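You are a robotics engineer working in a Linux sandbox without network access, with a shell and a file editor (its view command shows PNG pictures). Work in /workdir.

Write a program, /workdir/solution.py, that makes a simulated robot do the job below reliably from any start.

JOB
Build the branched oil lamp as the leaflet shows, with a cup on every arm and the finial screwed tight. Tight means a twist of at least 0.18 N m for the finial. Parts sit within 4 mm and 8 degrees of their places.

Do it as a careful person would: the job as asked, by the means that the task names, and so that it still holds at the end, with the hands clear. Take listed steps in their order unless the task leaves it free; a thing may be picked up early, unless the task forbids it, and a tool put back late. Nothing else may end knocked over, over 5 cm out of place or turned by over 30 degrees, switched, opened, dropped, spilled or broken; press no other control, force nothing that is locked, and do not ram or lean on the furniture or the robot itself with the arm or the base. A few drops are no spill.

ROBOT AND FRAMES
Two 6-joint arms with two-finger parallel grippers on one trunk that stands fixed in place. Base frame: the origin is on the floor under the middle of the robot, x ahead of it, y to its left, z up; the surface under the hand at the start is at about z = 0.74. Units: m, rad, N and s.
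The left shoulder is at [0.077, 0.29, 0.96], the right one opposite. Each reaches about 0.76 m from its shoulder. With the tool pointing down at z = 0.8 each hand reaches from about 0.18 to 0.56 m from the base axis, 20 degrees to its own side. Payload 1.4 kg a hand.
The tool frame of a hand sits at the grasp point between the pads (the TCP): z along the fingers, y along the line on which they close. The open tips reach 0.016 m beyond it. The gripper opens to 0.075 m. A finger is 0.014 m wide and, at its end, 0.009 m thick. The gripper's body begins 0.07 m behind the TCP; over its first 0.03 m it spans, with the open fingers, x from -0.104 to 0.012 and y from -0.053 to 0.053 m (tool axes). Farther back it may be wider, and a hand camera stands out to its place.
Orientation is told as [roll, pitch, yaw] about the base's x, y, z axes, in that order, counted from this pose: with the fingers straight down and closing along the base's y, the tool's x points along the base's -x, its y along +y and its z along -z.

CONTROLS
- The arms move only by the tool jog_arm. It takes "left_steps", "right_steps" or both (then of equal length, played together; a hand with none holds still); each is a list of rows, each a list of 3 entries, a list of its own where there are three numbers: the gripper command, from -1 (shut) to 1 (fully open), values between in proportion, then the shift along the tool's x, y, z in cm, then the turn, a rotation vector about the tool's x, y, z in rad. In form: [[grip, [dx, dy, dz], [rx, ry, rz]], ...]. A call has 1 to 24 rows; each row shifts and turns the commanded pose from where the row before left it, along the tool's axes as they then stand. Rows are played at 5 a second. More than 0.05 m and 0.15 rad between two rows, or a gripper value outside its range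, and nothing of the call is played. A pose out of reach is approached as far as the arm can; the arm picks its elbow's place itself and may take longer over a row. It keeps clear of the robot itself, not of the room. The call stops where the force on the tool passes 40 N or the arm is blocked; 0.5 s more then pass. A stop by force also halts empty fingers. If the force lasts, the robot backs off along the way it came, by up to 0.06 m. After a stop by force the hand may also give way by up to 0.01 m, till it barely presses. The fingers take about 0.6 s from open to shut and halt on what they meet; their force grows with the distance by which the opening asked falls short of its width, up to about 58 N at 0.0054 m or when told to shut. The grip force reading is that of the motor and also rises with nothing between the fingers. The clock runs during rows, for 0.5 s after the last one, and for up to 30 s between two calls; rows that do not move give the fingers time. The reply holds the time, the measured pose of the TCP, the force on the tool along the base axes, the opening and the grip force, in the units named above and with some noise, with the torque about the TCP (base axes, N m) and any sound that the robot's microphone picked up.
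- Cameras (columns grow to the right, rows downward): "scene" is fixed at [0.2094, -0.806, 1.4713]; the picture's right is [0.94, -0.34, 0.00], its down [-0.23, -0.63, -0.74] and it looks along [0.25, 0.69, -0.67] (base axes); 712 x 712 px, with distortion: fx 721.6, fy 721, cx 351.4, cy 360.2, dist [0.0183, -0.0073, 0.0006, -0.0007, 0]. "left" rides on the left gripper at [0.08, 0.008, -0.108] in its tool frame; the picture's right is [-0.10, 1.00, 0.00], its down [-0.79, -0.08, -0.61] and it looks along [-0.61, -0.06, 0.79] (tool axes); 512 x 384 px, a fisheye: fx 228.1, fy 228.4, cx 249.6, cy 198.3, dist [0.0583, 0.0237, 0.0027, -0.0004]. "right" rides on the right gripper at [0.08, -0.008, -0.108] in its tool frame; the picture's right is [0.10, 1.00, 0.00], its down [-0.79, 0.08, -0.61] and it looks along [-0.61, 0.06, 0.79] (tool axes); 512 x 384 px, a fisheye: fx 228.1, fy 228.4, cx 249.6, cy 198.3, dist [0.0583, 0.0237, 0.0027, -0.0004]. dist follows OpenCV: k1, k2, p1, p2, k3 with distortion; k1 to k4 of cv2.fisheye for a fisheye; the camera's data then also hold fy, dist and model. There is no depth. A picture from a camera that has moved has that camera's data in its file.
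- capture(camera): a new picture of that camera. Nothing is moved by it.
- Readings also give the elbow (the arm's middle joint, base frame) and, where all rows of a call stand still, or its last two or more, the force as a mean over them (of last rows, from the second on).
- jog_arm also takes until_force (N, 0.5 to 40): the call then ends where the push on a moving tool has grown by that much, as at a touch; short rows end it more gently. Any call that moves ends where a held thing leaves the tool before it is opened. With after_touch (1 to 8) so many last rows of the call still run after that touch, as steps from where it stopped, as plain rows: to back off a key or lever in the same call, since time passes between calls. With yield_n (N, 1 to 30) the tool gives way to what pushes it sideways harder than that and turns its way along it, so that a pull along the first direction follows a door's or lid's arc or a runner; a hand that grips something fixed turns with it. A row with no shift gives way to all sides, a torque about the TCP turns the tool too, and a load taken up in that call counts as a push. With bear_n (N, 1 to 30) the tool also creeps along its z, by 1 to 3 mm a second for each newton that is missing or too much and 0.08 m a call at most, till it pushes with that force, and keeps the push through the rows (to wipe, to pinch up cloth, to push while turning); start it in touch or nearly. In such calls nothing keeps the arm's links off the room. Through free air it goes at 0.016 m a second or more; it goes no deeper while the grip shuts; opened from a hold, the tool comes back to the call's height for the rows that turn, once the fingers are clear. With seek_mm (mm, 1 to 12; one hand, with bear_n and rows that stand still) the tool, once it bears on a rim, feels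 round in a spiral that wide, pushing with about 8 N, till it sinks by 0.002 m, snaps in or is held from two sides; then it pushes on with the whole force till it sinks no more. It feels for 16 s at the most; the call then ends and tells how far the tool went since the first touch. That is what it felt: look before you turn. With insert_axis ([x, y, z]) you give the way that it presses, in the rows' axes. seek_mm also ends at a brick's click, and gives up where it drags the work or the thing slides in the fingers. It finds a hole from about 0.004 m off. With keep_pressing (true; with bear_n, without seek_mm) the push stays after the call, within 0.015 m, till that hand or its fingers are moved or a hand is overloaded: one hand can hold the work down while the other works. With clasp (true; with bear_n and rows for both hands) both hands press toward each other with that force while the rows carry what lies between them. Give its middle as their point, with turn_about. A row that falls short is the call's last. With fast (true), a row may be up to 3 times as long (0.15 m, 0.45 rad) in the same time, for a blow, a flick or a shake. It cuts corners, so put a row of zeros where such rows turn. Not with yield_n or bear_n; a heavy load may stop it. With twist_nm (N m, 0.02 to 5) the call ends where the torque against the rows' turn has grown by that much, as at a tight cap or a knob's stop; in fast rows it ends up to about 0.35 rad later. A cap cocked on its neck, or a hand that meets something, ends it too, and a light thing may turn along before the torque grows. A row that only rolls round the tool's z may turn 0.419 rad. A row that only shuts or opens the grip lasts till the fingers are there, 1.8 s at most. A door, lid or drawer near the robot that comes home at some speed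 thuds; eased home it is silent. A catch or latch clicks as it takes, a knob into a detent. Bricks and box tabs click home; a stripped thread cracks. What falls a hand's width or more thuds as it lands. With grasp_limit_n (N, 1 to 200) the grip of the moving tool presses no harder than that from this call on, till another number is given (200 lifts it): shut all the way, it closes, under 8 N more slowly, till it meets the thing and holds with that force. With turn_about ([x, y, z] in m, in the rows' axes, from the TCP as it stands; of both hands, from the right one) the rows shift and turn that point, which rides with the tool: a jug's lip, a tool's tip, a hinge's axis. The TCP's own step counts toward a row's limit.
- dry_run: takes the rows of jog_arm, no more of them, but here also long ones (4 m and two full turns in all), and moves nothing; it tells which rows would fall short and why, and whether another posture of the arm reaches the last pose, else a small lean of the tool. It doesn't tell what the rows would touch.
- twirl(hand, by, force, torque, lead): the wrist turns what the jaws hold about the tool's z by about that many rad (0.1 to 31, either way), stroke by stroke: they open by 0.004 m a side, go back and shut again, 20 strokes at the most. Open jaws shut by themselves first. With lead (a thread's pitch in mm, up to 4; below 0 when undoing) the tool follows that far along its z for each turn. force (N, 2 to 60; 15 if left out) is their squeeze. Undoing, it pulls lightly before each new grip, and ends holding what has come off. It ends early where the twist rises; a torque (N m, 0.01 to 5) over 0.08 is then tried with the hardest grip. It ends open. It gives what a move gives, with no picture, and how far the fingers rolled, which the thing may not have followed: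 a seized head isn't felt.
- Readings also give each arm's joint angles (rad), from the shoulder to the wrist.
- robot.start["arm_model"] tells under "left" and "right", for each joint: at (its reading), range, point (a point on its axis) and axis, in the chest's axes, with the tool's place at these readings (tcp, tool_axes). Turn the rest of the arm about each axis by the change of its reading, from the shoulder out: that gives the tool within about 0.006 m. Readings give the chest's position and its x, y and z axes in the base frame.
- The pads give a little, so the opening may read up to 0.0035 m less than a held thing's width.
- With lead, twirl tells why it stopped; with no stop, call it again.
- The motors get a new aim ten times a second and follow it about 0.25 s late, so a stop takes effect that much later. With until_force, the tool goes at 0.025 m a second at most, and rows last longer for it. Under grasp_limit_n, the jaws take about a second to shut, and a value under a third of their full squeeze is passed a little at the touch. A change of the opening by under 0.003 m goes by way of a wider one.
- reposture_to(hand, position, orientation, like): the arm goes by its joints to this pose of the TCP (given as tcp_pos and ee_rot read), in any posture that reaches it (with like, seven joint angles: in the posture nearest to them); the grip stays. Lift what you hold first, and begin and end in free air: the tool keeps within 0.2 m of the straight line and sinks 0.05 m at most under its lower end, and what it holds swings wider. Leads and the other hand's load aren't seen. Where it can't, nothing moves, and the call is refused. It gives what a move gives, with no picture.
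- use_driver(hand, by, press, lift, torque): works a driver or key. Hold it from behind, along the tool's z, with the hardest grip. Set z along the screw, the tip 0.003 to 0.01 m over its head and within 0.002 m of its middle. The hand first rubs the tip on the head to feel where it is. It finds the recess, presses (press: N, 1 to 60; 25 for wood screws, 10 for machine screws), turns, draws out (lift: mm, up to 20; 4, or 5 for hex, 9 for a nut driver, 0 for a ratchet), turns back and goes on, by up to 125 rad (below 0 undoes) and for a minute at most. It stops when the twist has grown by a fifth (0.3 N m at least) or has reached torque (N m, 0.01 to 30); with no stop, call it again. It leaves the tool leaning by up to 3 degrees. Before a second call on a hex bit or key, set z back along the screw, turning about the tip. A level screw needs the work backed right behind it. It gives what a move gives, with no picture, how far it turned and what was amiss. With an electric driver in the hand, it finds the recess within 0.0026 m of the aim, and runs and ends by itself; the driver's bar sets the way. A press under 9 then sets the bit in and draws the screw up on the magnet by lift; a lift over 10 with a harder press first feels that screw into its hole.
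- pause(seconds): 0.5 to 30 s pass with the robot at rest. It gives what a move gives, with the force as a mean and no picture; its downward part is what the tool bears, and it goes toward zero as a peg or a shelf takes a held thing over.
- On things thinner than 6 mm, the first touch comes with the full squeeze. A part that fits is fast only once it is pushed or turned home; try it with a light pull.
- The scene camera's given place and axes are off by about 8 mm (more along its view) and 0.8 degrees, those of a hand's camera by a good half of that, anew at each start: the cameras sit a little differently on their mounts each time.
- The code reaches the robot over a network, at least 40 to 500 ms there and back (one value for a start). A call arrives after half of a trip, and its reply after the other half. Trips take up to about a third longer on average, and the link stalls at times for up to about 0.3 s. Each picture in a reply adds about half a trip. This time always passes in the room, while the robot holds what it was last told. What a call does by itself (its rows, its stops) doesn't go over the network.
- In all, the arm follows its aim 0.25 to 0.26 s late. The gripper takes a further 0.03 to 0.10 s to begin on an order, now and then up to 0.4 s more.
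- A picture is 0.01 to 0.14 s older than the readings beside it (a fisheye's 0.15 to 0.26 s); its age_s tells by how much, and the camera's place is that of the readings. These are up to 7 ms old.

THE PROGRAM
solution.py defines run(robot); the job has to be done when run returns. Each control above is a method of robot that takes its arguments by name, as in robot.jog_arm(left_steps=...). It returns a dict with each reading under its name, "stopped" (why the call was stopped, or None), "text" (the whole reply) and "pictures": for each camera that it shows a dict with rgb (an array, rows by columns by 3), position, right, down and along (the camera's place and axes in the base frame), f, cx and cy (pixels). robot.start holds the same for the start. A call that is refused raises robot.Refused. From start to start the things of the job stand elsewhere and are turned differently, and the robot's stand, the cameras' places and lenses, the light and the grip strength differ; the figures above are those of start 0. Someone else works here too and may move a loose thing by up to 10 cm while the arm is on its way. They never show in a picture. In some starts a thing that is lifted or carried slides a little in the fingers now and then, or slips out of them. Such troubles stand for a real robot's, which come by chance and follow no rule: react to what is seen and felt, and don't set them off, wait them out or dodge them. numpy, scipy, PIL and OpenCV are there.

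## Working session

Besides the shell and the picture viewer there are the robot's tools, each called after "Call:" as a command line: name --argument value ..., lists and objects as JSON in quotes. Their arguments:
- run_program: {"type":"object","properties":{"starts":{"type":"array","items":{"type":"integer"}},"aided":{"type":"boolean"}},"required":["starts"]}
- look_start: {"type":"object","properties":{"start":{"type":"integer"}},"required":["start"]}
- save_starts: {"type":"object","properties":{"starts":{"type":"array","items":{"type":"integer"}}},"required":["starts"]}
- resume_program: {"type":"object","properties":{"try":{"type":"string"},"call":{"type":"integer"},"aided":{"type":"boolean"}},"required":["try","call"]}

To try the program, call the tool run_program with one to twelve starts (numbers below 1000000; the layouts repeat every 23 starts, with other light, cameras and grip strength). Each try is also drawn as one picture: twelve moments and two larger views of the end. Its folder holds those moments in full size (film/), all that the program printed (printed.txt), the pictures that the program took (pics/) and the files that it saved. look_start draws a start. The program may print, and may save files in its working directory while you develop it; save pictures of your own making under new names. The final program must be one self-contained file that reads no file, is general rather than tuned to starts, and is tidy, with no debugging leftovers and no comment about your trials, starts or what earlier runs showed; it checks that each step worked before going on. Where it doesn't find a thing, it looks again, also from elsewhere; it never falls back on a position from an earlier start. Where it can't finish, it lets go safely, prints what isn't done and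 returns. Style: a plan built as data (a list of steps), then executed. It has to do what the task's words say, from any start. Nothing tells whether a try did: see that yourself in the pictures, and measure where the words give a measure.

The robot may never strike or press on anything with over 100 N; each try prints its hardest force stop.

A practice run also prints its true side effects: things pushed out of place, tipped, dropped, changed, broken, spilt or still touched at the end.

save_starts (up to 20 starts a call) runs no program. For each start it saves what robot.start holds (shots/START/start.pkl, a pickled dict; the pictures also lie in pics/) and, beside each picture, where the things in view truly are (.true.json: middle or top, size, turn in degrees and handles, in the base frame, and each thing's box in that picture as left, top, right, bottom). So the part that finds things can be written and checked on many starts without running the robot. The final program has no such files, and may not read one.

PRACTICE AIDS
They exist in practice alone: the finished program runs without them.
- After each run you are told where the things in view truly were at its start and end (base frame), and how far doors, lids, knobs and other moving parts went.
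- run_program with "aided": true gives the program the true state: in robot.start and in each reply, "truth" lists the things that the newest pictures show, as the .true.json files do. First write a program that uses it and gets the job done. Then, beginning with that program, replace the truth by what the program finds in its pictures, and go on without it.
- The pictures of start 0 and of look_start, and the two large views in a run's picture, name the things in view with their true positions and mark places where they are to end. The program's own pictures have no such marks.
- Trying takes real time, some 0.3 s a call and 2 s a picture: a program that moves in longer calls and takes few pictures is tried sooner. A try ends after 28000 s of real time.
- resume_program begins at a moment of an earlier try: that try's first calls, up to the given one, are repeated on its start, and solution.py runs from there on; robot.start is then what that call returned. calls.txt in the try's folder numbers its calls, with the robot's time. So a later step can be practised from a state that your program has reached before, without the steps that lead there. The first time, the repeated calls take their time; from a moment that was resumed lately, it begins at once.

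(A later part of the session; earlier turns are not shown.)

```bash
cd /workdir && cat src/find.py
```

```text
# ---------------------------------------------------------------- finding parts in pictures

class Thing(Guess):
    """A part of the lamp. Its pose counts from its host: the part it sits on, a hand's camera, or else the room."""

    def __init__(self, kind, at):
        super().__init__(at, spread(5, 12))
        self.kind, self.shape, self.likeness = kind, SHAPES[kind], 0.0
        self.host, self.guests, self.seat, self.doubt = None, [], None, spread(2, 3)
        rise = self.middle[2] - self.shape.middle[2] - TABLE
        self.standing = 'arm' not in kind and at[2, 2] > 0.9 and abs(rise) < 0.007
        if self.standing:
            self.at = pose(swing(at[:3, 2], EZ) @ at[:3, :3], self.middle - (self.shape.middle[2] + rise) * EZ)
            self.information = spread((5, 5, 0.3), (0.2, 0.2, 15))

    def put(self, host, place, doubt):
        """Gives the thing a new host, and a doubt that each later fit of its pose begins with."""
        if self.host:
            self.host.guests.remove(self)
        self.host, self.at, self.doubt = host, inv(host.place) @ place if host else place, doubt
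        if host:
            host.guests.append(self)

    def lay(self, place):
        """Puts the thing on the table, where later fits may shift and turn it, but hardly lift or tilt it."""
        if 'arm' not in self.kind and place[2, 2] > 0.999:
            self.put(None, place, spread((2, 2, 0.2), (0.1, 0.1, 3 if 'hub' in self.kind else 0.7)))
        else:
            self.put(None, place, spread((3, 3, 0.4), (1.5, 1.5, 6), moved(place, -apply(place, self.shape.middle))))

    @property
    def place(self):
        return self.host.place @ self.at if self.host else self.at

    @property
    def chain(self):
        return (self.host.chain if self.host else []) + [(self, False)]

    @property
    def family(self):
        return [self] + [thing for guest in self.guests for thing in guest.family]

    @property
    def middle(self):
        return apply(self.place, self.shape.middle)

    @property
    def solid(self):
        return self.shape, self.place


def lattice(low, high, size):
    return np.stack(np.meshgrid(*(np.arange(a, b, size, dtype=np.float32) for a, b in zip(low, high)), indexing='ij'), -1)


def in_the_way(solids, view, target, radius):
    """Those of the solids that may hide, or be hidden by, a ball about the target."""
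    eye = view.at[:3, 3]
    rays = np.array([apply(at, shape.middle) for shape, at in solids] + [target]) - eye
    size = np.arcsin(np.minimum(np.r_[[shape.radius for shape, _ in solids], radius] / np.linalg.norm(rays, axis=1), 1))
    apart = np.arccos(np.clip(unit(rays) @ unit(rays[-1]), -1, 1))
    return [solid for solid, near in zip(solids, apart < size + size[-1]) if near]


def silhouette(view, shape, at):
    """A window of the picture about the shape, and the pixels in it that the shape covers."""
    uv, size = view.pixels(apply(at, shape.skin)), (view.lens.width, view.lens.height)
    (left, top), (right, bottom) = np.clip([uv.min(0) - 6, uv.max(0) + 7], 0, size).astype(int)
    window, back = np.s_[top:bottom, left:right], inv(at) @ view.at
    rays, covered = view.lens.grid[window], np.zeros((bottom - top, right - left), np.uint8)
    if covered.size:
        cv2.fillConvexPoly(covered, cv2.convexHull((uv - (left, top)).round().astype(np.int32)), 1)
        covered = cv2.dilate(covered, np.ones((3, 3), np.uint8))
        covered[covered > 0] = shape.hides(apply(back, 2 * rays[covered > 0]), back[:3, 3])
    return window, covered


def widened(image, pixels):
    return cv2.dilate(image, cv2.getStructuringElement(cv2.MORPH_ELLIPSE, (2 * pixels + 1,) * 2))


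def showing(views, thing, most=7):
    """Those of the views that show a thing best."""
    points = apply(thing.place, thing.shape.probes[0])
    worth = np.array([v.sample(v.clear, points).mean() ** 2 / np.linalg.norm(v.at[:3, 3] - thing.middle) for v in views])
    return [views[k] for k in np.argsort(-worth)[:most] if worth[k] > 1.2]


def sightings_of(thing, views, solids, fixed=False):
    """Sightings whose fit leaves the views where they are; if fixed, also the thing's hosts."""
    chain = [(Guess(thing.host.place, spread(0.3, 0.1)), False), (thing, False)] if fixed and thing.host else thing.chain
    return [Sighting(v, thing.shape, chain[-1:] if v is thing.chain[0][0] else [(Guess(v.at, v.information), True)] + chain,
                     in_the_way(solids, v, thing.middle, thing.shape.radius), thing.kind != 'rod') for v in views]


def likeness(sightings, taken=None):
    """How well fitted sightings show their shape: new brass inside its outline, none round it, and its edges."""
    inside, around, edges = np.zeros((3, 2))
    for s in sightings:
        if s.count:
            T, lens = s.relative(), s.view.lens
            at, across = lens.project(apply(T, s.shape.edges[s.index[s.rim], 0])), s.across[s.rim]
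            size = lens.f[0] / np.linalg.norm(apply(T, s.shape.middle))
            inner, outer = at - max(0.0022 * size, 1.2) * across, at + max(0.003 * size, 3) * across
            weight = s.share[s.rim] * ~s.shape.hides(apply(inv(T), 2 * lens.rays(outer)), inv(T)[:3, 3], 0.001)
            free = [1 - sample(taken[s.view], uv) if taken else 1 for uv in (inner, outer)]
            inside += (weight * free[0]) @ sample(s.view.evidence, inner), (weight * (1 + free[0]) / 2).sum()
            around += (weight * free[1]) @ np.maximum(sample(s.view.evidence, outer), 0), (weight * free[1]).sum()
            edges += s.support * s.share.sum(), s.share.sum()
    inside, around, edges = (total / (weight + 3) for total, weight in (inside, around, edges))
    return ((1 + inside) / 2 - around) * np.sqrt(edges)


class Search:
    """Finds parts where the views agree on brass that no known thing accounts for."""
    CELL, LIKELY = 0.0025, 0.43

    def __init__(self, views, known, clutter):
        self.views, self.clutter, self.solids = views, clutter, clutter.screens + [clutter.top]
        self.rng = np.random.default_rng(len(views))
        self.taken = {view: np.zeros(view.hidden.shape, np.uint8) for view in views}
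        for solid in known:
            self.account(*solid)

    def account(self, shape, at):
        self.solids.append((shape, at))
        for view in self.views:
            window, covered = silhouette(view, shape, at)
            if covered.size:
                self.taken[view][window] |= widened(covered, 2)

    def agreement(self, points, slack):
        """From zero to one: how well the views agree on new brass at the points, give or take some pixels."""
        against, support, shades = np.zeros(len(points)), np.zeros(len(points)), []
        possible = self.clutter.possible(points)
        for shape, at in self.clutter.screens + [self.clutter.top]:
            depth, top = shape.depth(apply(inv(at), points)), apply(at, shape.skin)[:, 2].max()
            shades.append((shape, inv(at), (depth < 0.04 + 0.5 * (top - TABLE)) & (points[:, 2] < top)))
            possible &= depth > -0.004
        alive = np.nonzero(possible)[0]
        for view in self.views:
            uv = view.pixels(points[alive])
            seen = sample(widened(view.evidence, slack) if slack else view.evidence, uv)
            weight = np.minimum(0.15 / ((points[alive] - view.at[:3, 3]) ** 2).sum(1), 1) ** 1.5
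            for shape, back, shaded in shades:
                close = np.nonzero(shaded[alive])[0]
                weight[close[shape.hides(apply(back, points[alive[close]]), apply(back, view.at[:3, 3]))]] = 0
            against[alive] += weight * np.maximum(-seen, 0)
            support[alive] += np.sqrt(weight) * np.maximum(seen, 0) * (1 - sample(self.taken[view], uv))
            alive = alive[against[alive] < 3.5]
        return np.exp(-against * 5 / (support + 2.5)) * np.clip(support - 0.9, 0, 1)

    def lumps(self, grid):
        """The lumps of new brass on a coarse grid: the corner and the finer cells' agreement of each."""
        layers = np.array_split(grid, 1 + grid.size // 200000, 2)
        coarse = np.dstack([self.agreement(layer.reshape(-1, 3), 2).reshape(layer.shape[:3]) for layer in layers])
        labels = ndimage.label(coarse > 0.4, np.ones((3, 3, 3)))[0]
        for k, box in enumerate(ndimage.find_objects(labels)):
            if (labels[box] == k + 1).sum() > 12:
                mine = ndimage.binary_dilation(np.pad(labels[box] == k + 1, 2), np.ones((3, 3, 3)))
                mine, corner = np.kron(mine, np.ones((2, 2, 2), bool)), grid[box][0, 0, 0] - 4.5 * self.CELL
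                cells = np.zeros(mine.shape, np.float32)
                cells[mine] = self.agreement(corner + np.argwhere(mine) * self.CELL, 0)
                if (cells > 0.5).sum() > 60:
                    yield corner, cells

    def match(self, kind, posture, corner, cells):
        """How well a part in some posture fits a lump at best, and in which pose."""
        shape, rng, full = SHAPES[kind], self.rng, np.argwhere(cells > 0.5) * self.CELL + corner
        inner, outer = shape.probes
        probes = (np.vstack([inner, outer]) - shape.middle).astype(np.float32) / self.CELL
        weights = np.r_[np.full(len(inner), 1 / len(inner)), np.full(len(outer), -0.6 / len(outer))].astype(np.float32)

        def worth(R, p):
            at = (R.reshape(-1, 3).astype(np.float32) @ probes.T).reshape(len(R), 3, -1)
            at += ((p - corner) / self.CELL + 0.5)[..., None]
            return cells.ravel()[np.ravel_multi_index(at.astype(int).transpose(1, 0, 2), cells.shape, mode='clip')] @ weights

        standing = posture == 'usual' and 'arm' not in kind
        downs = [-EZ] if standing or posture in ('racked', 'leaning') else shape.rests[:2 if posture == 'usual' else None]
        n = 300 if standing else int(30000 * shape.radius * min(len(downs) + 1, 5))
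        rests, rest = np.array([swing(down, -EZ) for down in downs]), rng.integers(0, len(downs), n)
        lying = np.arange(n) < {'leaning': 0, 'tumbled': n // 2}.get(posture, n)
        lean = Rotation.from_rotvec(rng.normal(0, 0.25, (n, 3)) * ~lying[:, None]).as_matrix()
        R = lean @ spin(2, rng.uniform(0, 2 * np.pi, n)) @ rests[rest]
        p = full[rng.integers(0, len(full), n)] - (R @ probes[rng.integers(0, len(inner), n), :, None])[..., 0] * self.CELL
        p[lying, 2] = TABLE - (rests[:, 2] @ (shape.skin - shape.middle).T).min(1)[rest[lying]]
        p[:, 2] += (posture == 'racked') * (Clutter.RACK_HEIGHT - 0.0157)
        for size, kept in ((0.004, 40), (0.003, 25), (0.002, 12), (0.0015, 6), (0.001, 3)):
            best = np.argsort(-worth(R, p))[:kept // 3 if standing else kept]
            R, p, n = np.repeat(R[best], 20, 0), np.repeat(p[best], 20, 0), 20 * len(best)
            change = rng.normal(0, size, (n, 6)) * (np.arange(n) % 20 > 0)[:, None]
            change[::1 if standing else 2, 2:5] = 0
            R, p = Rotation.from_rotvec(change[:, 3:] / shape.radius).as_matrix() @ R, p + change[:, :3]
        scores = worth(R, p)
        at = pose(R[scores.argmax()], p[scores.argmax()]) @ shift(*-shape.middle)
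        covered = cKDTree(apply(at, shape.skin)[:, :2]).query(full[::1 + len(full) // 300, :2])[0] < 0.005
        return scores.max() + 0.5 * covered.mean(), at

    def fitted(self, kind, at):
        thing = Thing(kind, at)
        sightings = sightings_of(thing, showing(self.views, thing), self.solids)
        fit(sightings, (12,) + WIDE if kind in ('foot', 'dish') else WIDE[1:])
        thing.likeness = likeness(sightings, self.taken) - (0 if thing.standing or 'arm' in kind else 0.12)
        return thing

    def offers(self, corner, cells, kinds):
        """The things that a lump may be, fitted to the pictures."""
        full, things = corner + np.argwhere(cells > 0.5) * self.CELL, []
        kinds = [kind for kind in kinds if SHAPES[kind].radius < 0.9 * np.linalg.norm(np.ptp(full, axis=0))]
        racked = any((shape.depth(apply(inv(at), full - 0.01 * EZ)) < 0).sum() > 40 for shape, at in self.clutter.rack)
        for posture in ('racked', 'usual', 'leaning', 'tumbled')[not racked:]:
            if max((thing.likeness for thing in things), default=0) > 0.64:
                break
            matches = [(*self.match(kind, posture, corner, cells), kind) for kind in kinds
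                       if posture == 'usual' or kind != 'foot' and (posture != 'racked' or 'arm' in kind)]
            matches.sort(key=lambda match: -match[0])
            for score, at, kind in matches[:3]:
                if score > max(0.45, matches[0][0] - 0.22):
                    things.append(self.fitted(kind, at))
                    if 0.15 < things[-1].likeness < 0.6:
                        things.append(self.fitted(kind, things[-1].at))
        return things

    def run(self, low, high, wanted):
        """Finds up to the wanted numbers of each kind in a box of space, the likeliest things first."""
        wanted, found, offers = dict(wanted), [], []
        grids = [lattice(low, high, 2 * self.CELL)]
        while grids and any(wanted.values()):
            kinds = [kind for kind in wanted if wanted[kind]]
            for corner, cells in [lump for grid in grids for lump in self.lumps(grid)]:
                room = np.maximum(corner, low), np.minimum(corner + np.array(cells.shape) * self.CELL, high)
                offers += [(room, thing) for thing in self.offers(corner, cells, kinds)]
            grids, settled = [], set()
            for room, thing in sorted(offers, key=lambda offer: -offer[1].likeness):
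                clash = any((other.shape.depth(apply(inv(other.at) @ thing.at, thing.shape.probes[0])) < 0).mean() > 0.08
                            for other in found if np.linalg.norm(other.middle - thing.middle) < 0.15)
                if id(room) not in settled and wanted[thing.kind] and thing.likeness > self.LIKELY and not clash:
                    settled.add(id(room))
                    wanted[thing.kind] -= 1
                    found.append(thing)
                    self.account(*thing.solid)
                    grids.append(lattice(*room, 2 * self.CELL))
            offers = []
        return found


# ---------------------------------------------------------------- what else is on the table

def voted(views, images, points, reach=0.8):
    """In which share of the views within reach the points are marked, given an image of marks for each."""
    near = [v.sample(v.clear, points) * (np.linalg.norm(points - v.at[:3, 3], axis=-1) < reach) for v in views]
    return sum(view.sample(image, points) * w for view, image, w in zip(views, images, near)) / (sum(near) + 1e-6)


class Clutter:
    """The table's outline, the rack, and a height map of all that is not bare table."""
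    CELL, CORNER, RACK_HEIGHT = 0.003, np.array([0.08, -0.96, TABLE]), 0.022

    def __init__(self, views, base):
        self.grid = lattice(self.CORNER, (1.04, 0.96, TABLE + 0.001), self.CELL)[:, :, 0]
        tables = [cv2.erode(view.table().astype(np.uint8), np.ones((3, 3), np.uint8)) for view in views]
        bare = voted(views, tables, self.grid)
        broad, bare = ndimage.binary_opening(bare > 0.5, np.ones((11, 11))), bare > 0.05
        self.top = self.rectangle(ndimage.binary_dilation(broad & self.largest(bare), np.ones((5, 5))), -0.04, -0.001)
        self.bare, self.base, self.rack = bare & self.inside, base, []
        taken = ndimage.binary_opening(self.inside & ~bare & (self.grid[..., 0] > 0.24), np.ones((2, 2)))
        self.height, rising = np.zeros(bare.shape), taken.copy()
        for z in np.arange(0.01, 0.3, 0.01):
            self.height[rising] = z
            rising[rising] = voted(views, tables, self.grid[rising] + z * EZ) < 0.05
        pale = [((red < -0.25) & (yellow < 0.15)).astype(np.uint8) for red, yellow in (view.ratios(0.8) for view in views)]
        leaflet = self.largest(taken & ndimage.binary_closing(voted(views, pale, self.grid) > 0.5, np.ones((9, 9))))
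        slope = np.cumsum(ndimage.binary_dilation(leaflet, np.ones((3, 15))), 0) * self.CELL * 1.9
        self.height = np.where(ndimage.binary_dilation(leaflet, np.ones((7, 3))), np.minimum(slope, 0.3), self.height)
        self.leaflet = ndimage.binary_dilation(leaflet, np.ones((3, 21)))
        self.find_rack(views)

    @property
    def inside(self):
        return self.top[0].depth(apply(inv(self.top[1]), self.grid - 0.02 * EZ)) < -0.008

    @property
    def screens(self):
        """What may hide a part, besides other parts."""
        return self.rack + [(BEAM, self.base)]

    def find_rack(self, views):
        wood = [((view.ratios(0.8)[1] > 0.15) & (view.evidence < 0)).astype(np.uint8) for view in views]
        wood = ndimage.binary_closing(voted(views, wood, self.grid + self.RACK_HEIGHT * EZ, 0.6) > 0.5, np.ones((5, 5)))
        wood = self.largest(ndimage.binary_opening(wood & self.inside, np.ones((7, 7))))
        if wood.sum() * self.CELL ** 2 > 0.01:
            self.rack = [self.fit_rack(wood, views)]
            self.erase(*self.rack[0])

    def rack_gone(self, view):
        """Whether a picture shows bare table where the rack should be."""
        top = np.vstack([apply(at, shape.skin * (0.75, 0.75, 1)) for shape, at in self.rack] + [np.zeros((0, 3))])
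        top = top[(top[:, 2] > TABLE + 0.02) & (np.linalg.norm(top - view.at[:3, 3], axis=1) < 0.35)]
        return view.sample(cv2.erode(view.table().astype(np.uint8), np.ones((9, 9), np.uint8)), top).sum() > 40

    @staticmethod
    def largest(mask):
        labels, n = ndimage.label(mask)
        return labels == 1 + np.bincount(labels.ravel())[1:].argmax() if n else mask

    def rectangle(self, mask, low, high):
        """The box, between two heights over the table, that just covers a mask's cells."""
        middle, sides, angle = cv2.minAreaRect(self.grid[mask][:, :2].copy())
        shape = box(*(1000 * (np.array(sides) + self.CELL)), (1000 * low, 1000 * high), min(sides) / 25)
        return shape, pose(spin(2, np.radians(angle)), np.r_[middle, TABLE])

    def fit_rack(self, mask, views):
        """The rack as its edges show it; failing that, as its colour does."""
        rough, at = self.rectangle(mask, 0, self.RACK_HEIGHT)
        size = np.ptp(rough.skin, axis=0)
        shape, lengthwise = box(124, 250, (0, 1000 * self.RACK_HEIGHT), 0.005), pose(spin(2, np.pi / 2 * (size[0] > size[1])))
        for aside in (0, -0.012, 0.012):
            rack = Guess(at @ lengthwise @ shift(x=aside), spread((8, 8, 0.2), (0.1, 0.1, 4)))
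            sightings = [Sighting(view, shape, [(Guess(view.at, view.information), True), (rack, False)], brass=False)
                         for view in views if np.linalg.norm(view.at[:3, 3] - at[:3, 3]) < 0.5]
            fit(sightings, (12,) + WIDE)
            if borne_out(sightings) > 0.4:
                return shape, rack.at
        return rough, at

    def cells(self, points):
        cells = ((points - self.CORNER)[..., :2] / self.CELL).round().astype(np.int32)
        return np.clip(cells, 0, np.array(self.bare.shape) - 1)

    def possible(self, points):
        """Where a part can be: anywhere but in the leaflet, whose drawings look like brass."""
        return ~self.leaflet[tuple(self.cells(points).T)]

    def erase(self, shape, at):
        """Takes what a known thing accounts for out of the height map."""
        cells = self.cells(apply(at, shape.skin)).astype(np.int32)
        covered = cv2.fillConvexPoly(np.zeros(self.height.shape, np.uint8), cv2.convexHull(cells[:, ::-1].copy()), 1)
        self.height[(widened(covered, 3) > 0) & (self.height < 0.15)] = 0

    def update(self):
        """Renews the points on the height map, on the rack and on the wall behind the table."""
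        back = self.grid[self.bare][:, 0].max()
        height = self.height * ndimage.binary_opening(self.height > 0, np.ones((4, 4)))
        doubtful = ndimage.binary_opening(height > 0, np.ones((9, 9))) & (self.grid[..., 0] > back - 0.16) & (height < 0.15)
        height = np.maximum(height, 0.2 * ndimage.binary_dilation(doubtful, np.ones((9, 9))))
        height = ndimage.maximum_filter(height, 2)[::2, ::2]
        lowest, points = ndimage.minimum_filter(height, 3), [skin_of(self.rack)]
        for below in np.arange(0, 0.3, 0.008):
            side = (height > 0) & (height - below > lowest - 0.004)
            points.append(self.grid[::2, ::2][side] + np.outer(height[side] - below, EZ))
        self.points = np.vstack(points + [lattice((back, -0.9, TABLE), (back + 0.001, 0.9, 1.4), 0.03).reshape(-1, 3)])
```

```bash
cd /workdir && cat src/plan.py
```

```text
# ---------------------------------------------------------------- where the parts belong

ROD_TOP = 0.218
HEIGHTS = {'dish': 0.024, 'short baluster': 0.046, 'cross hub': 0.076, 'tall baluster': 0.094,
           'straight hub': 0.154, 'bowl': 0.172, 'finial': 0.2086}
HUBS = {'long arm': ('cross hub', 4), 'short arm': ('straight hub', 2)}
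REACH = {'long arm': 0.085, 'short arm': 0.0486}


def turns(n):
    return pose(spin(2, np.arange(n) * 2 * np.pi / n))


def lead(kind):
    """How far above its seat a part first meets its host."""
    return ROD_TOP - HEIGHTS[kind] if kind in HEIGHTS else 0.0157 if kind in HUBS else 0.0075


def hover(kind):
    """How far above its host a part is brought through free air."""
    return 0.009 if kind == 'finial' else 0.025


def looseness(kind):
    """How far a mounted part may lie off its seat. Those on the rod lie flat on each other."""
    return spread((0.6, 0.6, 1.5), (0.4, 0.4, 4) if kind in HEIGHTS else (2, 2, 4))


def free_seats(bench, kind):
    """The hosts that have room for a part, and the poses that it may take on them."""
    if kind in HEIGHTS:
        seats = shift(z=HEIGHTS[kind]) @ turns(4 if 'hub' in kind else 72)
        return [(rod, seat) for rod in bench.mounted('rod') for seat in seats]
    if kind in HUBS:
        seats = turns(HUBS[kind][1]) @ shift(x=SOCKET / 1000, z=0.018)
        return [(hub, seat) for hub in bench.mounted(HUBS[kind][0]) for seat in seats
                if all(gap(seat, arm.at)[0] > 0.012 for arm in hub.guests)]
    return [(arm, shift(x=reach, z=0.0245) @ turn) for name, reach in REACH.items() for arm in bench.mounted(name)
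            for turn in turns(72) if not arm.guests]


def handy(kind, place):
    """The straight hub has to point ahead and to the left: then the right hand reaches both of its sockets."""
    return kind != 'straight hub' or place[0, 0] * place[1, 0] > 0


# ---------------------------------------------------------------- choosing grasps

SLACK = 0.007                       # how much wider than a part the fingers open to let it go
STROKE = 2.3                        # how far the wrist turns the finial in one go
STANDOFF = 0.06                     # how far before a grasp the careful moves begin


class Stop:
    """Tool poses, one for each candidate of a plan, where a hand has to stand clear of obstacles.

    Obstacles without a table are given in a part's axes, and only the gripper counts against them."""
    HOPELESS, LEAST, ENOUGH = -0.003, 0.002, 0.008

    def __init__(self, hand, tools, width, obstacles):
        self.hand, self.tools, self.width, self.obstacles = hand, tools, np.minimum(width, Hand.OPEN), obstacles

    def strain(self, index, grace):
        """How awkward the poses are for the arm; infinite where it can't stand."""
        if not self.obstacles.table:
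            return 0.0
        tools = self.tools[index]
        q, room = self.hand.rough_joints(tools)
        room = room + min(20 * grace, 0.06)
        lowest = (tools[:, 2, :3] @ CORNERS.T).min(1) + tools[:, 2, 3] - np.abs(tools[:, 2, 1]) * self.width[index] / 2
        return np.where((room > 0.08) & (lowest > TABLE), 0.03 / np.maximum(room - 0.04, 0.04)
                        + 0.1 * np.abs(q[:, 4] - np.pi / 2), np.inf)

    def room(self, index):
        hand, tools, width = self.hand, self.tools[index], self.width[index]
        if not self.obstacles.table:
            return self.obstacles.room(gripper(hand.side, tools, width), self.ENOUGH, self.HOPELESS)
        q = hand.joints(tools)[0]
        return np.minimum(self.obstacles.room(hand.solids(q, width), self.ENOUGH, self.HOPELESS),
                          hand.off_trunk(q, width, self.ENOUGH, self.HOPELESS))


def sift(cost, stops, wanted=10, patience=4000, grace=0.0):
    """The candidates that pass all stops, with that much grace, the best first, and their costs."""
    index = np.nonzero(np.isfinite(cost))[0]
    cost = cost[index]
    for stop in stops:
        cost = cost + stop.strain(index, grace) / np.sqrt(len(stops))
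        index, cost = index[np.isfinite(cost)], cost[np.isfinite(cost)]
    room, tried = np.zeros(len(index)), np.arange(min(patience, len(index)))
    ranks = np.argsort(cost)[tried + ((tried / patience) ** 2 * (len(index) - len(tried))).astype(int)]
    for batch in np.split(ranks, [50, 150, 300, 600, 1000, 1500, 2200, 3000]):
        room[batch] = Stop.ENOUGH
        for stop in stops:
            batch = batch[room[batch] > Stop.LEAST]
            if len(batch):
                room[batch] = np.minimum(room[batch], stop.room(index[batch]) + grace)
        if (room > Stop.LEAST).sum() >= 3 * wanted or (room > 0.005).sum() >= wanted:
            break
    cost = cost + 0.0025 / np.maximum(room, 1e-6)
    passed = np.nonzero(room > Stop.LEAST)[0]
    passed = passed[np.argsort(cost[passed])]
    return index[passed], cost[passed]


class Snug(Stop):
    """The fingers on a part, or drawn back from it: they may come as close as they like, but must not touch."""

    def __init__(self, hand, thing, grasps, back=0.0):
        skin = apply(inv(thing.place), skin_of([member.solid for member in thing.family]))
        super().__init__(hand, drawn_back(grasps.tools, back), grasps.width + (SLACK - 0.002 if back else 0.002),
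                         Obstacles((skin, 0), table=False))

    def room(self, index):
        room = self.obstacles.room(gripper(self.hand.side, self.tools[index], self.width[index]), 0.001, -0.006) + 0.0005
        return np.where(room > 0, self.ENOUGH, self.LEAST + room)


def taking(bench, hand, thing, grasps, grace=0.0):
    """The stops of a hand that takes a part from where it is; with grace, it may come that much closer to things."""
    tools, obstacles = thing.place @ grasps.start, bench.obstacles().wider(-grace)
    return [Stop(hand, drawn_back(tools, back), grasps.opening, obstacles) for back in (0, STANDOFF, 0.025)] + [
        Snug(hand, thing, grasps), Stop(hand, moved(tools, 0.04 * EZ), grasps.width, bench.obstacles(thing.family))]


class Mount:
    """How parts get mounted: with which grasps, on which seats, and let go how far above them.

    Once a part is on the rod, the hand may pivot about its pads, so that the rod passes the gripper's body."""
    PIVOT_HEIGHT = 0.16

    def __init__(self, hand, kind, grasps, hosts, seats, drop, pivot):
        self.hand, self.kind, self.grasps, self.hosts, self.seats = hand, kind, grasps, hosts, seats
        self.drop, self.pivot, self.cost = drop, pivot, grasps.cost + 25 * drop + 0.4 * (pivot != 0) + 0.3 * np.abs(pivot)

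    def __getitem__(self, k):
        columns = self.hosts, self.seats, self.drop, self.pivot
        return Mount(self.hand, self.kind, self.grasps[k], *(np.asarray(column)[k] for column in columns))

    @classmethod
    def drawn(cls, bench, hand, kind, grasps):
        free = [(host, seat) for host, seat in free_seats(bench, kind) if handy(kind, host.place @ seat)]
        hosts, seats = map(np.array, zip(*free))
        rng, n, low = bench.rng, len(grasps), HEIGHTS.get(kind, 1) < 0.1
        which = rng.integers(0, len(seats), n)
        drop = low * np.maximum(rng.uniform(-0.03, 0.04, n), 0)
        lean = np.arctan2(-grasps.tools[:, 2, 0], -grasps.tools[:, 2, 2])
        pivot = low * (rng.random(n) < 0.7) * (lean - rng.uniform(0.98, 1.25, n))
        return cls(hand, kind, grasps, hosts[which], seats[which], drop, pivot)

    @property
    def turning(self):
        """The height over its seat at which the hand pivots about the part."""
        return np.maximum(self.PIVOT_HEIGHT - HEIGHTS.get(self.kind, 1) - self.grasps.pinch[..., 2], self.drop)

    def aim(self, height, turn=np.eye(4)):
        """The tool's pose with the held part at a height over its seat."""
        return moved(self.hosts.place @ self.seats, height * EZ) @ turn @ self.hand.grasp

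    @property
    def height(self):
        """How far the held part is above its seat."""
        return (self.hand.tool - self.aim(0))[2, 3]

    @property
    def mouth(self):
        """Where the part first meets its host."""
        return (self.hosts.place @ self.seats)[:3, 3] + lead(self.kind) * (self.kind not in HUBS) * EZ

    def path(self):
        """Points all over the arm and the part, wherever they go while it is mounted."""
        tools = [stop.tools[0] for stop in self[None].stops(self.hand.load, None) if type(stop) is Stop]
        return skin_of([solid for q in self.hand.joints(np.array(tools))[0] for solid in self.hand.bulk(q)])

    def stops(self, thing, obstacles):
        places = {host: host.place for host in set(self.hosts)}
        seats = np.reshape([places[host] for host in self.hosts], (-1, 4, 4)) @ self.seats
        hand, grasps, after, turning = self.hand, self.grasps, self.grasps.pivoted(self.pivot), self.turning

        def stop(grasps, height, back=0.0, slack=0.0, turn=0.0):
            tools = drawn_back(moved(seats, np.multiply.outer(height, EZ)) @ pose(spin(2, -turn)) @ grasps.tools, back)
            return Stop(hand, tools, grasps.width + slack, obstacles)

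        finial = self.kind == 'finial'
        stops = [stop(after, self.drop + 0.001 * finial, slack=SLACK), stop(grasps, lead(self.kind) + hover(self.kind))]
        if finial:
            stops += [stop(grasps, 0.003, slack=SLACK, turn=share * STROKE) for share in (1.1, 0.75, 0.5, 0.25)]
        else:
            stops += [stop(grasps, turning), stop(after, turning), stop(after, (turning + self.drop) / 2),
                      stop(after, self.drop, 0.02, SLACK), stop(after, self.drop, 0.045, SLACK)]
        if self.kind in HUBS:                       # the rod must not stand between the fingers
            stops.append(stop(after, self.drop, slack=-after.width))
        return stops + [Snug(hand, thing, after, back) for back in (0, 0.012, 0.024)]


def plan_mounts(bench, hand, thing, grasps, grace, stops=(), wanted=10):
    """Ways to mount a part with some of these grasps, which also pass some more stops; the best first.

    Once the part is in the hand, the margin that was kept for errors of the grasp may be used up."""
    mounts = Mount.drawn(bench, hand, thing.kind, grasps)
    stops = mounts.stops(thing, bench.obstacles([thing])) + list(stops)
    index, mounts.cost = sift(mounts.cost, stops, wanted, grace=min(grace + 0.0025 * (thing.host is hand), 0.0045))
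    return [(cost, mounts[k]) for k, cost in zip(index, mounts.cost)]


def plan_direct(bench, hand, thing, grace):
    """Ways for one hand to mount a part, after picking it up if it has not yet."""
    if thing.host is hand:
        return plan_mounts(bench, hand, thing, hand.hold.as_held(hand).repeated(4000), grace) if hand.hold.firm else []
    grasps = Grasps.drawn(thing.kind, bench.rng, True, thing.place)
    return plan_mounts(bench, hand, thing, grasps, grace, taking(bench, hand, thing, grasps))


class Laden(Stop):
    """A stop at which the part in the hand has to be clear of the obstacles too."""

    def __init__(self, hand, thing, places, grasps, obstacles):
        super().__init__(hand, places @ grasps.tools, grasps.width, obstacles)
        self.places, self.shape = places, thing.shape

    def room(self, index):
        cargo = self.obstacles.room([(self.shape, self.places[index])], self.ENOUGH + 0.004, self.LEAST)
        return np.minimum(super().room(index), cargo - 0.004)


def any_grasps(bench, hand, thing, grace=0.0):
    """Grasps by which a part can be lifted, or the one by which it is held; and the stops on the way to them."""
    if thing.host is hand:
        return hand.hold.as_held(hand).repeated(1), []
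    grasps = Grasps.drawn(thing.kind, bench.rng, False, thing.place, 80000)
    return grasps, taking(bench, hand, thing, grasps, grace)


def plan_pass(bench, giver, thing, grace):
    """A way to pass a part to the other hand, which can then mount it: the two grasps and the part's place in the air."""
    gives, stops = any_grasps(bench, giver, thing)
    if stops and not len(sift(gives.cost, stops, 1, 1500)[0]):
        return None
    mounts = plan_mounts(bench, giver.other, thing, Grasps.drawn(thing.kind, bench.rng, True), grace, wanted=5)
    for take in [way.grasps for _, way in mounts[:1] + mounts[1::4][:2 if stops else 8]]:
        bulk = [solid for back in (0, 0.015, 0.03, STANDOFF) for width in (take.width, take.opening)
                for solid in gripper(giver.other.side, drawn_back(take.tools, back), width)]
        near = Obstacles((skin_of(bulk), 0.002 if stops else 0.0), table=False)
        apart = [Stop(giver, drawn_back(gives.tools, back), gives.width + SLACK, near) for back in (0, 0.015, 0.04)]
        for k in sift(gives.cost, apart[:1] + stops + apart[1:], 4, 1500)[0][:9:3]:
            place = meeting(bench, giver, thing, gives[k], take)
            if place is not None:
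                return gives[k], take, place
    return None


def meeting(bench, giver, thing, give, take, n=100000):
    """The best place at which both hands can hold a part at once, and to which the taker finds its way, if there is one."""
    rng, taker, obstacles = bench.rng, giver.other, bench.obstacles([thing]).wider(0.012)
    R, middles = Rotation.random(n, rng).as_matrix(), rng.uniform((0.26, -0.12, 0.07), (0.54, 0.3, 0.3), (n, 3))
    places = pose(R, middles + TABLE * EZ - R @ thing.shape.middle)
    places = places[taker.rough_joints(places @ take.tools)[1] > 0.12]
    places = places[giver.rough_joints(places @ give.tools)[1] > 0.12]
    stops = [Stop(hand, drawn_back(places @ grasp.tools, back), np.full(len(places), grasp.opening), obstacles)
             for hand, grasp, back in ((taker, take, 0), (giver, give, 0.05), (taker, take, STANDOFF))]
    stops.append(Laden(giver, thing, places, give.repeated(len(places)), obstacles))
    routes = 0
    for place in places[sift(3 * places[:, 2, 3], stops, 8, 600)[0]]:
        q = {hand: hand.joints(place @ grasp.tools)[0] for hand, grasp in ((giver, give), (taker, take))}
        limbs = {hand: Obstacles((skin_of(hand.solids(q[hand])), 0), table=False) for hand in q}
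        if routes < 5 and all(limbs[hand.other].room(hand.solids(q[hand][None])[-len(LIMBS):])[0] > 0.02 for hand in q):
            routes, before = routes + 1, taker.joints(drawn_back(place @ take.tools, STANDOFF))[0]
            if taker.route(before, bench.obstacles([thing]) + limbs[giver].wider(0.008)) is not None:
                return place
    return None


# ---------------------------------------------------------------- making room

SWAY = 0.02 * EY                    # how far the lamp slides to and fro while it is turned


def workplace(bench):
    """Where the lamp is best built: the right hand reaches all its seats there, and the left hand the cups'."""
    shape, at = bench.clutter.top
    spots = np.c_[np.arange(0.36, 0.5, 0.002), np.full(70, -0.11), np.full(70, TABLE)]
    rims = spots[:, None] + 0.074 * spin(2, np.arange(12) * np.pi / 6)[:, :, 0] - 0.02 * EZ
    return spots[(shape.depth(apply(inv(at), rims)) < 0).all(1).argmax()]


def lamp_zones(bench):
    """The room that the lamp needs, round the workplace and on its way there: lines on the table, and their radii."""
    return [(workplace(bench), workplace(bench), 0.115), (bench.lamp.at[:3, 3], workplace(bench), 0.088)]


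def approach_zone(thing):
    """The room that the nearer hand needs to get at a part."""
    toward = min((shoulder(side) - thing.middle for side in SIDES), key=np.linalg.norm)
    return thing.middle, thing.middle + 0.3 * toward, 0.075


def leeway(zones, points):
    """How far the points lie outside these zones."""
    distances = []
    for start, end, radius in zones:
        way, offsets = (end - start)[:2], (points - start)[..., :2]
        along = np.clip(offsets @ way / (way @ way + 1e-9), 0, 1)
        distances.append(np.linalg.norm(offsets - along[..., None] * way, axis=-1) - radius)
    return np.min(distances, 0)


def free_spots(bench, thing, zones, count):
    """Spots on the table, outside the zones, that have room for a part and are handy for its hand; and their costs.

    Arms reach the right hand by way of the left one; cups may wait on either side till the lamp has arms."""
    rng, (top, at), radius = bench.rng, bench.clutter.top, thing.shape.radius
    waits = thing.kind == 'cup' and not bench.mounted('long arm')
    sides = SIDES[:1] if thing.kind in HUBS else SIDES if waits else SIDES[1:]
    spots = rng.uniform((0.2, -0.62, TABLE), (0.62, 0.62, TABLE), (20000, 3))
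    others = np.vstack([skin_of(bench.solids([thing])), bench.clutter.points])
    free = cKDTree(others[:, :2]).query(spots[:, :2])[0] - radius
    edge = (top.skin[:, :2].max(0) - np.abs(apply(inv(at), spots)[:, :2])).min(1) - radius
    aside = leeway(zones, spots) - radius
    far = np.min([np.abs(np.linalg.norm((spots - shoulder(side))[:, :2], axis=1) - 0.34) for side in sides], 0)
    cost = 12 * np.maximum(far - 0.06, 0) + 25 * np.maximum(0.05 - free, 0) + 15 * np.maximum(0.06 - aside, 0)
    cost += np.linalg.norm(spots - thing.middle, axis=1) + 20 * np.maximum(0.04 - edge, 0)
    cost += 100 * ((free < 0.008) | (edge < 0.005) | (aside < 0.01))
    chosen = np.argsort(cost)[(max((cost < 100).sum(), 50) * rng.random(count) ** 3).astype(int)]
    return spots[chosen], cost[chosen]


def resting_places(bench, thing, zones, grasps):
    """Free places on the table for a part in these grasps: their poses, leans and costs.

    An arm is laid on its side, or leant over so far that it lies down by itself; the other parts stand.
    At need, a part that is in hand is set down just as it hangs in the fingers."""
    rng, shape, count = bench.rng, thing.shape, len(grasps)
    (spots, cost), yaws = free_spots(bench, thing, zones, count), spin(2, rng.uniform(-np.pi, np.pi, count))
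    R, leans = yaws.copy(), np.zeros(count)
    if thing.kind in HUBS:
        side, leans = rng.integers(0, 2, count), np.maximum(rng.uniform(-0.8, 0.9, count), 0)
        R = R @ np.array([swing(down, -EZ) for down in shape.rests[:2]])[side]
        R = R @ spin(0, np.sign(shape.rests[side, 1]) * leans)
    anyhow = (rng.random(count) < 0.1) & bool(thing.host)
    R[anyhow] = (yaws @ DOWN @ inv(grasps.tools)[:, :3, :3])[anyhow]
    p, lift = spots - R @ shape.middle, anyhow * rng.uniform(0, 0.02, count)
    p[:, 2] = TABLE + lift - (R[:, 2] @ shape.skin[ConvexHull(shape.skin).vertices].T).min(1)
    return pose(R, p), leans * ~anyhow, cost + np.where(anyhow, 5 + 100 * lift, leans)


def lain(thing, place, lean):
    """Where a part comes to lie that is let go with some lean."""
    if lean:
        touch = thing.shape.skin[(thing.shape.skin @ place[2, :3]).argmin()]
        place = place @ shift(*touch) @ pose(spin(0, np.sign(place[2, 1]) * lean)) @ shift(*-touch)
        place[2, 3] = TABLE - (thing.shape.skin @ place[2, :3]).min()
    return place


def plan_stagings(bench, hand, thing, zones, grace=0.0):
    """Ways for a hand to put a part somewhere handier: cost, grasp, place, and how far it leans there."""
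    (grasps, stops), obstacles = any_grasps(bench, hand, thing, grace), bench.obstacles([thing])
    index, cost = sift(grasps.cost, stops, 30) if stops else ([0], np.zeros(1))
    if not len(index):
        return []
    which = bench.rng.integers(0, len(index), 30000)
    grasps = grasps[index][which]
    places, leans, extra = resting_places(bench, thing, zones, grasps)
    stops = [Stop(hand, drawn_back(moved(places, 0.002 * EZ) @ grasps.tools, back), grasps.width + SLACK, obstacles)
             for back in (0, 0.045)] + [Laden(hand, thing, moved(places, 0.03 * EZ), grasps, obstacles)]
    return [(c, grasps[k], places[k], leans[k]) for k, c in zip(*sift(cost[which] + extra, stops, 5))]


def askew(place):
    """How far the lamp is turned from standing with its arms crosswise to the robot, as the hands reach them best."""
    return np.abs(wrap(4 * np.arctan2(place[..., 1, 0], place[..., 0, 0]) - np.pi)) / 4


def plan_slides(bench, hand):
    """Ways for a hand to slide the lamp to the workplace by its rod: cost, grasp and the place where it ends."""
    foot, obstacles = bench.lamp, bench.obstacles(bench.lamp.family)
    grasps = Grasps.drawn('foot', bench.rng, True, foot.at)
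    turn = bench.rng.uniform(-0.8, 0.8, len(grasps))
    ends = pose(spin(2, turn) @ foot.at[:3, :3], workplace(bench))
    halfway = pose(spin(2, turn / 2) @ foot.at[:3, :3], (foot.at[:3, 3] + workplace(bench)) / 2)
    stops = taking(bench, hand, foot, grasps) + [
        Stop(hand, drawn_back(places @ grasps.tools, back), grasps.width + SLACK, obstacles.wider(0.006))
        for places, back in ((ends, 0), (ends, 0.045), (halfway, 0), (moved(ends, SWAY), 0), (moved(ends, -SWAY), 0))]
    cost = grasps.cost + 25 * grasps.pinch[:, 2] + 0.3 * np.abs(turn) + 10 * askew(ends) ** 2
    return [(c, grasps[k], ends[k]) for k, c in zip(*sift(cost, stops, 5))]
```

```bash
cd /workdir && cat src/body.py; sed -n 1,200p mock.py; cat u32.py
```

```text
# ---------------------------------------------------------------- the robot's own bulk

def finger(sign):
    """One finger, from the pad's plane outward: its slim end, its broad root, and the hull that has to keep clear."""
    levels = ((16, -7, 7, 9), (0, -10, 8, 9), (-24, -32, 9, 15), (-52, -92, 10, 23), (-70, -92, 10, 24), (14, -11, 7, 9))
    rings = np.array([[(x, sign * y, z) for x in (back, front) for y in (0, thick)] for z, back, front, thick in levels])
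    return [convex(rings[span].reshape(-1, 3) / 1000, 0.008) for span in (np.s_[:3], np.s_[2:5], np.s_[:])]


def bulky(shape, berth):
    """The shape, marked as one that should keep further from things than a fingertip."""
    shape.berth = berth
    return shape


FINGERS = {sign: finger(sign) for sign in (-1, 1)}
PALM = [bulky(box(*spans, 0.012), 0.002) for spans in (((-104, 12), 106, (-100, -70)), ((-78, -10), 68, (-200, -100)))]
CAMERA = [bulky(box(*spans, 0.012), 0.002) for spans in (((-10, 88), 8, (-122, -114)), ((62, 98), 28, (-127, -92)))]
LIMBS = [(link, bulky(box(*spans, 0.02), 0.008)) for link, spans in (
    (1, (76, 76, (60, 264))), (2, ((-45, 90), 90, (-45, 90))),
    (2, ((90, 245), 60, (30, 90))), (3, ((-35, 95), 76, (-110, 35))))]
CORNERS = np.array([(7, 0, 16), (-7, 0, 16), (-92, 0, -52), (-104, 0, -70), (98, 0, -92)]) / 1000
BEAM = box((-100, 168), 860, (785, 858), 0.04)                              # what the shoulders stand on
TRUNK = np.vstack([box((60, 168), 860, (745, 858), 0.01).skin, box((20, 85), 190, (860, 1400), 0.02).skin])
PEDESTALS = np.array([shoulder(side) + z * EZ for side in SIDES for z in np.arange(-0.1, 0.05, 0.01)])


def gripper(side, tool, width, seen=False):
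    """The solids of a gripper and their poses, as they are seen or else as they touch; tool may be a stack of poses."""
    camera = tool @ shift(y=0.008 * SIGN[side])
    return ([(shape, tool) for shape in PALM] + [(shape, camera) for shape in CAMERA]
            + [(shape, tool @ pose(p=np.multiply.outer(sign * width / 2, EY)))
               for sign in (-1, 1) for shape in (FINGERS[sign][:2] if seen else FINGERS[sign][2:])])


def skin_of(solids):
    return np.vstack([apply(at, shape.skin) for shape, at in solids] + [np.zeros((0, 3))])


class Obstacles:
    """What an arm has to keep clear of: the table, and clouds of points that each ask for an extra margin."""
    AMPLE = 0.03

    def __init__(self, *clouds, table=True):
        self.clouds = [(cKDTree(points), extra) for points, extra in clouds if len(points)]
        self.table = table

    def __add__(self, other):
        both = Obstacles(table=self.table or other.table)
        both.clouds = self.clouds + other.clouds
        return both

    def wider(self, margin):
        wider = Obstacles(table=self.table)
        wider.clouds = [(tree, extra + margin) for tree, extra in self.clouds]
        return wider

    def room(self, solids, enough=AMPLE, least=-0.004):
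        """The clearance, from the least that matters up to what is enough, for each of a stack of poses of solids."""
        room = np.full(len(solids[0][1]), enough)
        for shape, poses in sorted(solids, key=lambda solid: -solid[0].berth):
            middles = poses[:, :3, :3] @ shape.middle + poses[:, :3, 3]
            if self.table and middles[:, 2].min() - shape.radius < TABLE + enough + 2 * shape.berth:
                room = np.minimum(room, (poses[:, 2, :3] @ shape.skin.T).min(1) + poses[:, 2, 3] - TABLE
                                  + 0.0015 - 2 * shape.berth)
            for tree, extra in self.clouds:
                extra += shape.berth
                reach = shape.radius + enough + extra
                for k in np.nonzero((tree.query(middles, distance_upper_bound=reach)[0] < reach) & (room > least))[0]:
                    if len(shape.solids) == 1:
                        near = tree.data[tree.query_ball_point(middles[k], reach)]
                        free = shape.depth((near - poses[k, :3, 3]) @ poses[k, :3, :3]).min()
                    else:
                        skin = apply(poses[k], shape.skin[::2])
                        free = tree.query(skin, distance_upper_bound=enough + extra + 0.002)[0].min() - 0.002
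                    room[k] = min(room[k], free - extra)
        return room


KEEP_OUT = Obstacles((TRUNK, 0), (PEDESTALS, 0.044), table=False)
exec(open('/workdir/dev.py').read())
import traceback, builtins
os.makedirs('runs/mock',exist_ok=True)
class Mock:
    class Refused(Exception): pass
    def __init__(s):
        s.start=pickle.load(open('/workdir/shots/0/start.pkl','rb')); s.r=dict(s.start); s.calls=s.pics=s.rows=0; s.block={k:0 for k in SIDES}; s.bench=None
        s.T={k:pose(Rotation.from_euler('xyz',s.r[k+'_ee_rot']).as_matrix()@DOWN,s.r[k+'_tcp_pos']) for k in SIDES}
    def jog_arm(s,**k):
        s.calls+=1; text=''
        for side in SIDES:
            Q=[]
            for g,d,r in k.get(side+'_steps',[]):
                assert np.linalg.norm(d)<=5 and np.linalg.norm(r)<=(0.419 if abs(r[0])+abs(r[1])+np.abs(d).sum()<1e-9 else 0.15),(d,r)
                T=s.T[side]@twist(np.r_[np.array(d)/100,r]); s.rows+=1
                q,room=inverse(side,T)
                if min((q-Q_LOW).min(),(Q_HIGH-q).min())<-0.01 or room<-0.3: text='out of reach'; log('   MOCK out of reach',side,np.degrees(q).round()); break
                s.T[side]=T; w=0.0375*(g+1); Q.append(q)
                if w>s.block[side]: s.block[side]=0
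                s.r[side+'_width']=max(w,s.block[side])
            s.r[side+'_tcp_pos']=s.T[side][:3,3]; s.r[side+'_ee_rot']=Rotation.from_matrix(s.T[side][:3,:3]@DOWN).as_euler('xyz')
        return dict(s.r,stopped=None,text=text)
def log(*a): builtins.print('%d'%M.calls,*a,file=LOGF,flush=True)
print=log; SETBACKS=2; said=lambda r:''
class S:
    support,count=0.9,100
def look(self,hand,*a):
    M.pics+=1; v=View(M.start['pictures'][hand.side],hand.lens,hand.place,hand.side); v.q=hand.q; hand.view=v; return v
Eyes.look=Eyes.glance=look; Hand.STIFFNESS=Hand.STIFFNESS*1e9
Bench.confirm=lambda self,t,v:True
Bench.refit=lambda self,things,views,*a:{t:[S] for t in things}
Bench.gone=lambda self,v:[]; Bench.brass_at=lambda *a:(1,100)
def align_lamp(self):
    v=self.look_round(apply(self.lamp.at,0.11*EZ),(-0.7,0.7),0.7,0.19,0.1)
    if len(v)<2: log('   WARN align views',len(v))
Bench.align_lamp=align_lamp
Strokes.twist=property(lambda s:0.4*(s.turned+s.angle>8)); caught=lambda h:True; Clutter.rack_gone=lambda s,v:False
_regrip=Strokes.regrip
def regrip(s,f):
    try: _regrip(s,f)
    except Slip: pass
    M.block[s.hand.side]=0.0264
Strokes.regrip=regrip
def unshape(d): s=Shape(); s.__dict__.update(d); return s
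def survey(self):
    B=pickle.load(open(f'ds/{N}_bench.pkl','rb')); C=self.clutter=Clutter.__new__(Clutter); C.__dict__.update(B['clutter'])
    C.top=(unshape(B['top'][0]),B['top'][1]); C.rack=[(unshape(s),a) for s,a in B['rack']]; C.base=np.eye(4)
    for h in self.hands: self.park(h)
    if not any(k=='foot' for k,_ in B['things']): B['things']+=[(k,a) for k,a,*_ in pickle.load(open(f'ds/{N}_found.pkl','rb')) if k=='foot']
    for k,at in B['things']:
        t=Thing(k,at)
        if k=='foot': self.lamp=t; t.at=pose(spin(2,N*1.0),np.r_[at[:2,3],TABLE]); Thing('rod',t.at).put(t,t.at,spread(0.2,0.1))
        self.things+=t.family
    self.fixed=Obstacles((C.points,0.001),(TRUNK,0)); self.eyes.map=True; self.align_lamp()
Bench.survey=survey
Bench.search=lambda *a:0
_take=take_hold
def take_hold(hand,thing,grasp,*a):
    M.block[hand.side]=float(grasp.width); _take(hand,thing,grasp,*a)
    if thing.kind!='foot': thing.at=inv(hand.linkage.mount)@twist(hand.rng.normal(0,1,6)*[5e-4,2e-4,7e-4,0.004,0.015,0.004])@hand.linkage.mount@thing.at
def traced(name):
    f=globals()[name]
    def g(*a,**k):
        t=time.process_time(); c=M.calls; r=f(*a,**k)
        d=[x.side if isinstance(x,Hand) else '%s%s'%(x.kind,x.middle[:2].round(2)) if isinstance(x,Thing) else x.hand.side+' pivot %.2f drop %.3f'%(x.pivot,x.drop) if isinstance(x,Mount) else '' for x in a]
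        log('  ',name,*[x for x in d if x],'cpu %.1f'%(time.process_time()-t),len(r) if isinstance(r,list) else '' if r is None else bool(r)); STAT[name]=STAT.get(name,0)+1; return r
    globals()[name]=g
for name in os.environ.get('TR','pick put_down slide hand_over seat plan_direct plan_pass plan_stagings plan_slides').split(): traced(name)
_watch=Bench.watch
def watch(self,hand,*a,**k):
    t=time.process_time(); r=_watch(self,hand,*a,**k)
    if r: d=r[0].at[:3,3]-a[0]; log('   VP',hand.side,'span %.2f elev %.0f az %.0f'%(np.linalg.norm(d),np.degrees(np.arcsin(unit(d)[2])),np.degrees(np.arctan2(d[1],d[0]))%360),'cpu %.1f'%(time.process_time()-t))
    if not r: log('   WARN no viewpoint',hand.side,a[0].round(3)); STAT['noview']=STAT.get('noview',0)+1
    return r
Bench.watch=watch
_follow=Hand.follow
def follow(self,tools,*a,**k):
    if BENCH.lamp and len(tools):
        q=self.joints(np.array(tools))[0]; near=[t for t in BENCH.things if np.linalg.norm(t.middle-self.tool[:3,3])<0.0 or t.host is self]
        r=BENCH.obstacles([x for t in near for x in t.family]+(self.other.guests)).room(self.solids(q))
        if r.min()<-0.001: log('   WARN glide room %.1f'%(r.min()*1e3),self.side,traceback.extract_stack()[-3].name,traceback.extract_stack()[-4].name); STAT['tight']=STAT.get('tight',0)+1
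    return _follow(self,tools,*a,**k)
Hand.follow=follow
if __name__=='__main__':
  for N in map(int,sys.argv[1:]):
    LOGF=open(f'runs/mock/{N}.txt','w'); M=Mock(); STAT={}; t0=time.process_time(); BENCH=Bench(M); done='all'
    try:
        name=''
        def logged(n,f):
            def g(*a): log(n); f(*a)
            return g
        un=carry_out(BENCH,[(n,logged(n,f),a) for n,f,a in PLAN])
        if un: done='FAIL ['+un[0]+']'
    except Exception: log(traceback.format_exc()); done='EXC '+name
    builtins.print(N,done,'calls',M.calls,'rows',M.rows,'pics',M.pics,'cpu %.0f'%(time.process_time()-t0),{k:v for k,v in STAT.items() if not k.startswith(('plan','best','seat'))},flush=True)
exec(open('/workdir/ck.py').read())
run,ck,lo,hi=sys.argv[1:5]
b=load(run,ck)[0]; 
for t in b.held(): b.lose(t)
kind=sys.argv[5]
for t in b.loose(kind)*(COUNTS[kind]==1): b.lose(t)
V=views_of(run,b,int(lo),int(hi)); spot=np.array([*map(float,sys.argv[6:8]),TABLE])
builtins.print([v.n for v in V],b.missing()[kind],[np.degrees(np.arccos(-d[2])).round() for d in SHAPES[kind].rests])
_f=Search.fitted; ALL=[]
def fitted(s,k,at):
    t=_f(s,k,at); ALL.append(t); builtins.print('  fit',k,'tilt %.0f -> %.0f'%(np.degrees(np.arccos(np.clip(at[2,2],-1,1))),np.degrees(np.arccos(np.clip(t.at[2,2],-1,1)))),t.at[:3,2].round(2),(t.middle*1e3).round(),'l %.2f'%t.likeness); return t
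Search.fitted=fitted
t0=time.process_time()
reach=np.array([0.19,0.19,1.0]); F=Search(V,b.solids(),b.clutter).run(np.maximum(spot-reach,b.LOW),np.minimum(spot+reach,b.HIGH),b.missing())
builtins.print('cpu %.1f'%(time.process_time()-t0),[(f.kind,round(f.likeness,2),f.at[:3,2].round(2)) for f in F])
cv2.imwrite('/workdir/v/m.png',np.hstack([draw(v,[f.solid for f in F[:1]],(F or ALL)[0].middle,0.035,300) for v in V[:5]])[...,::-1])
```

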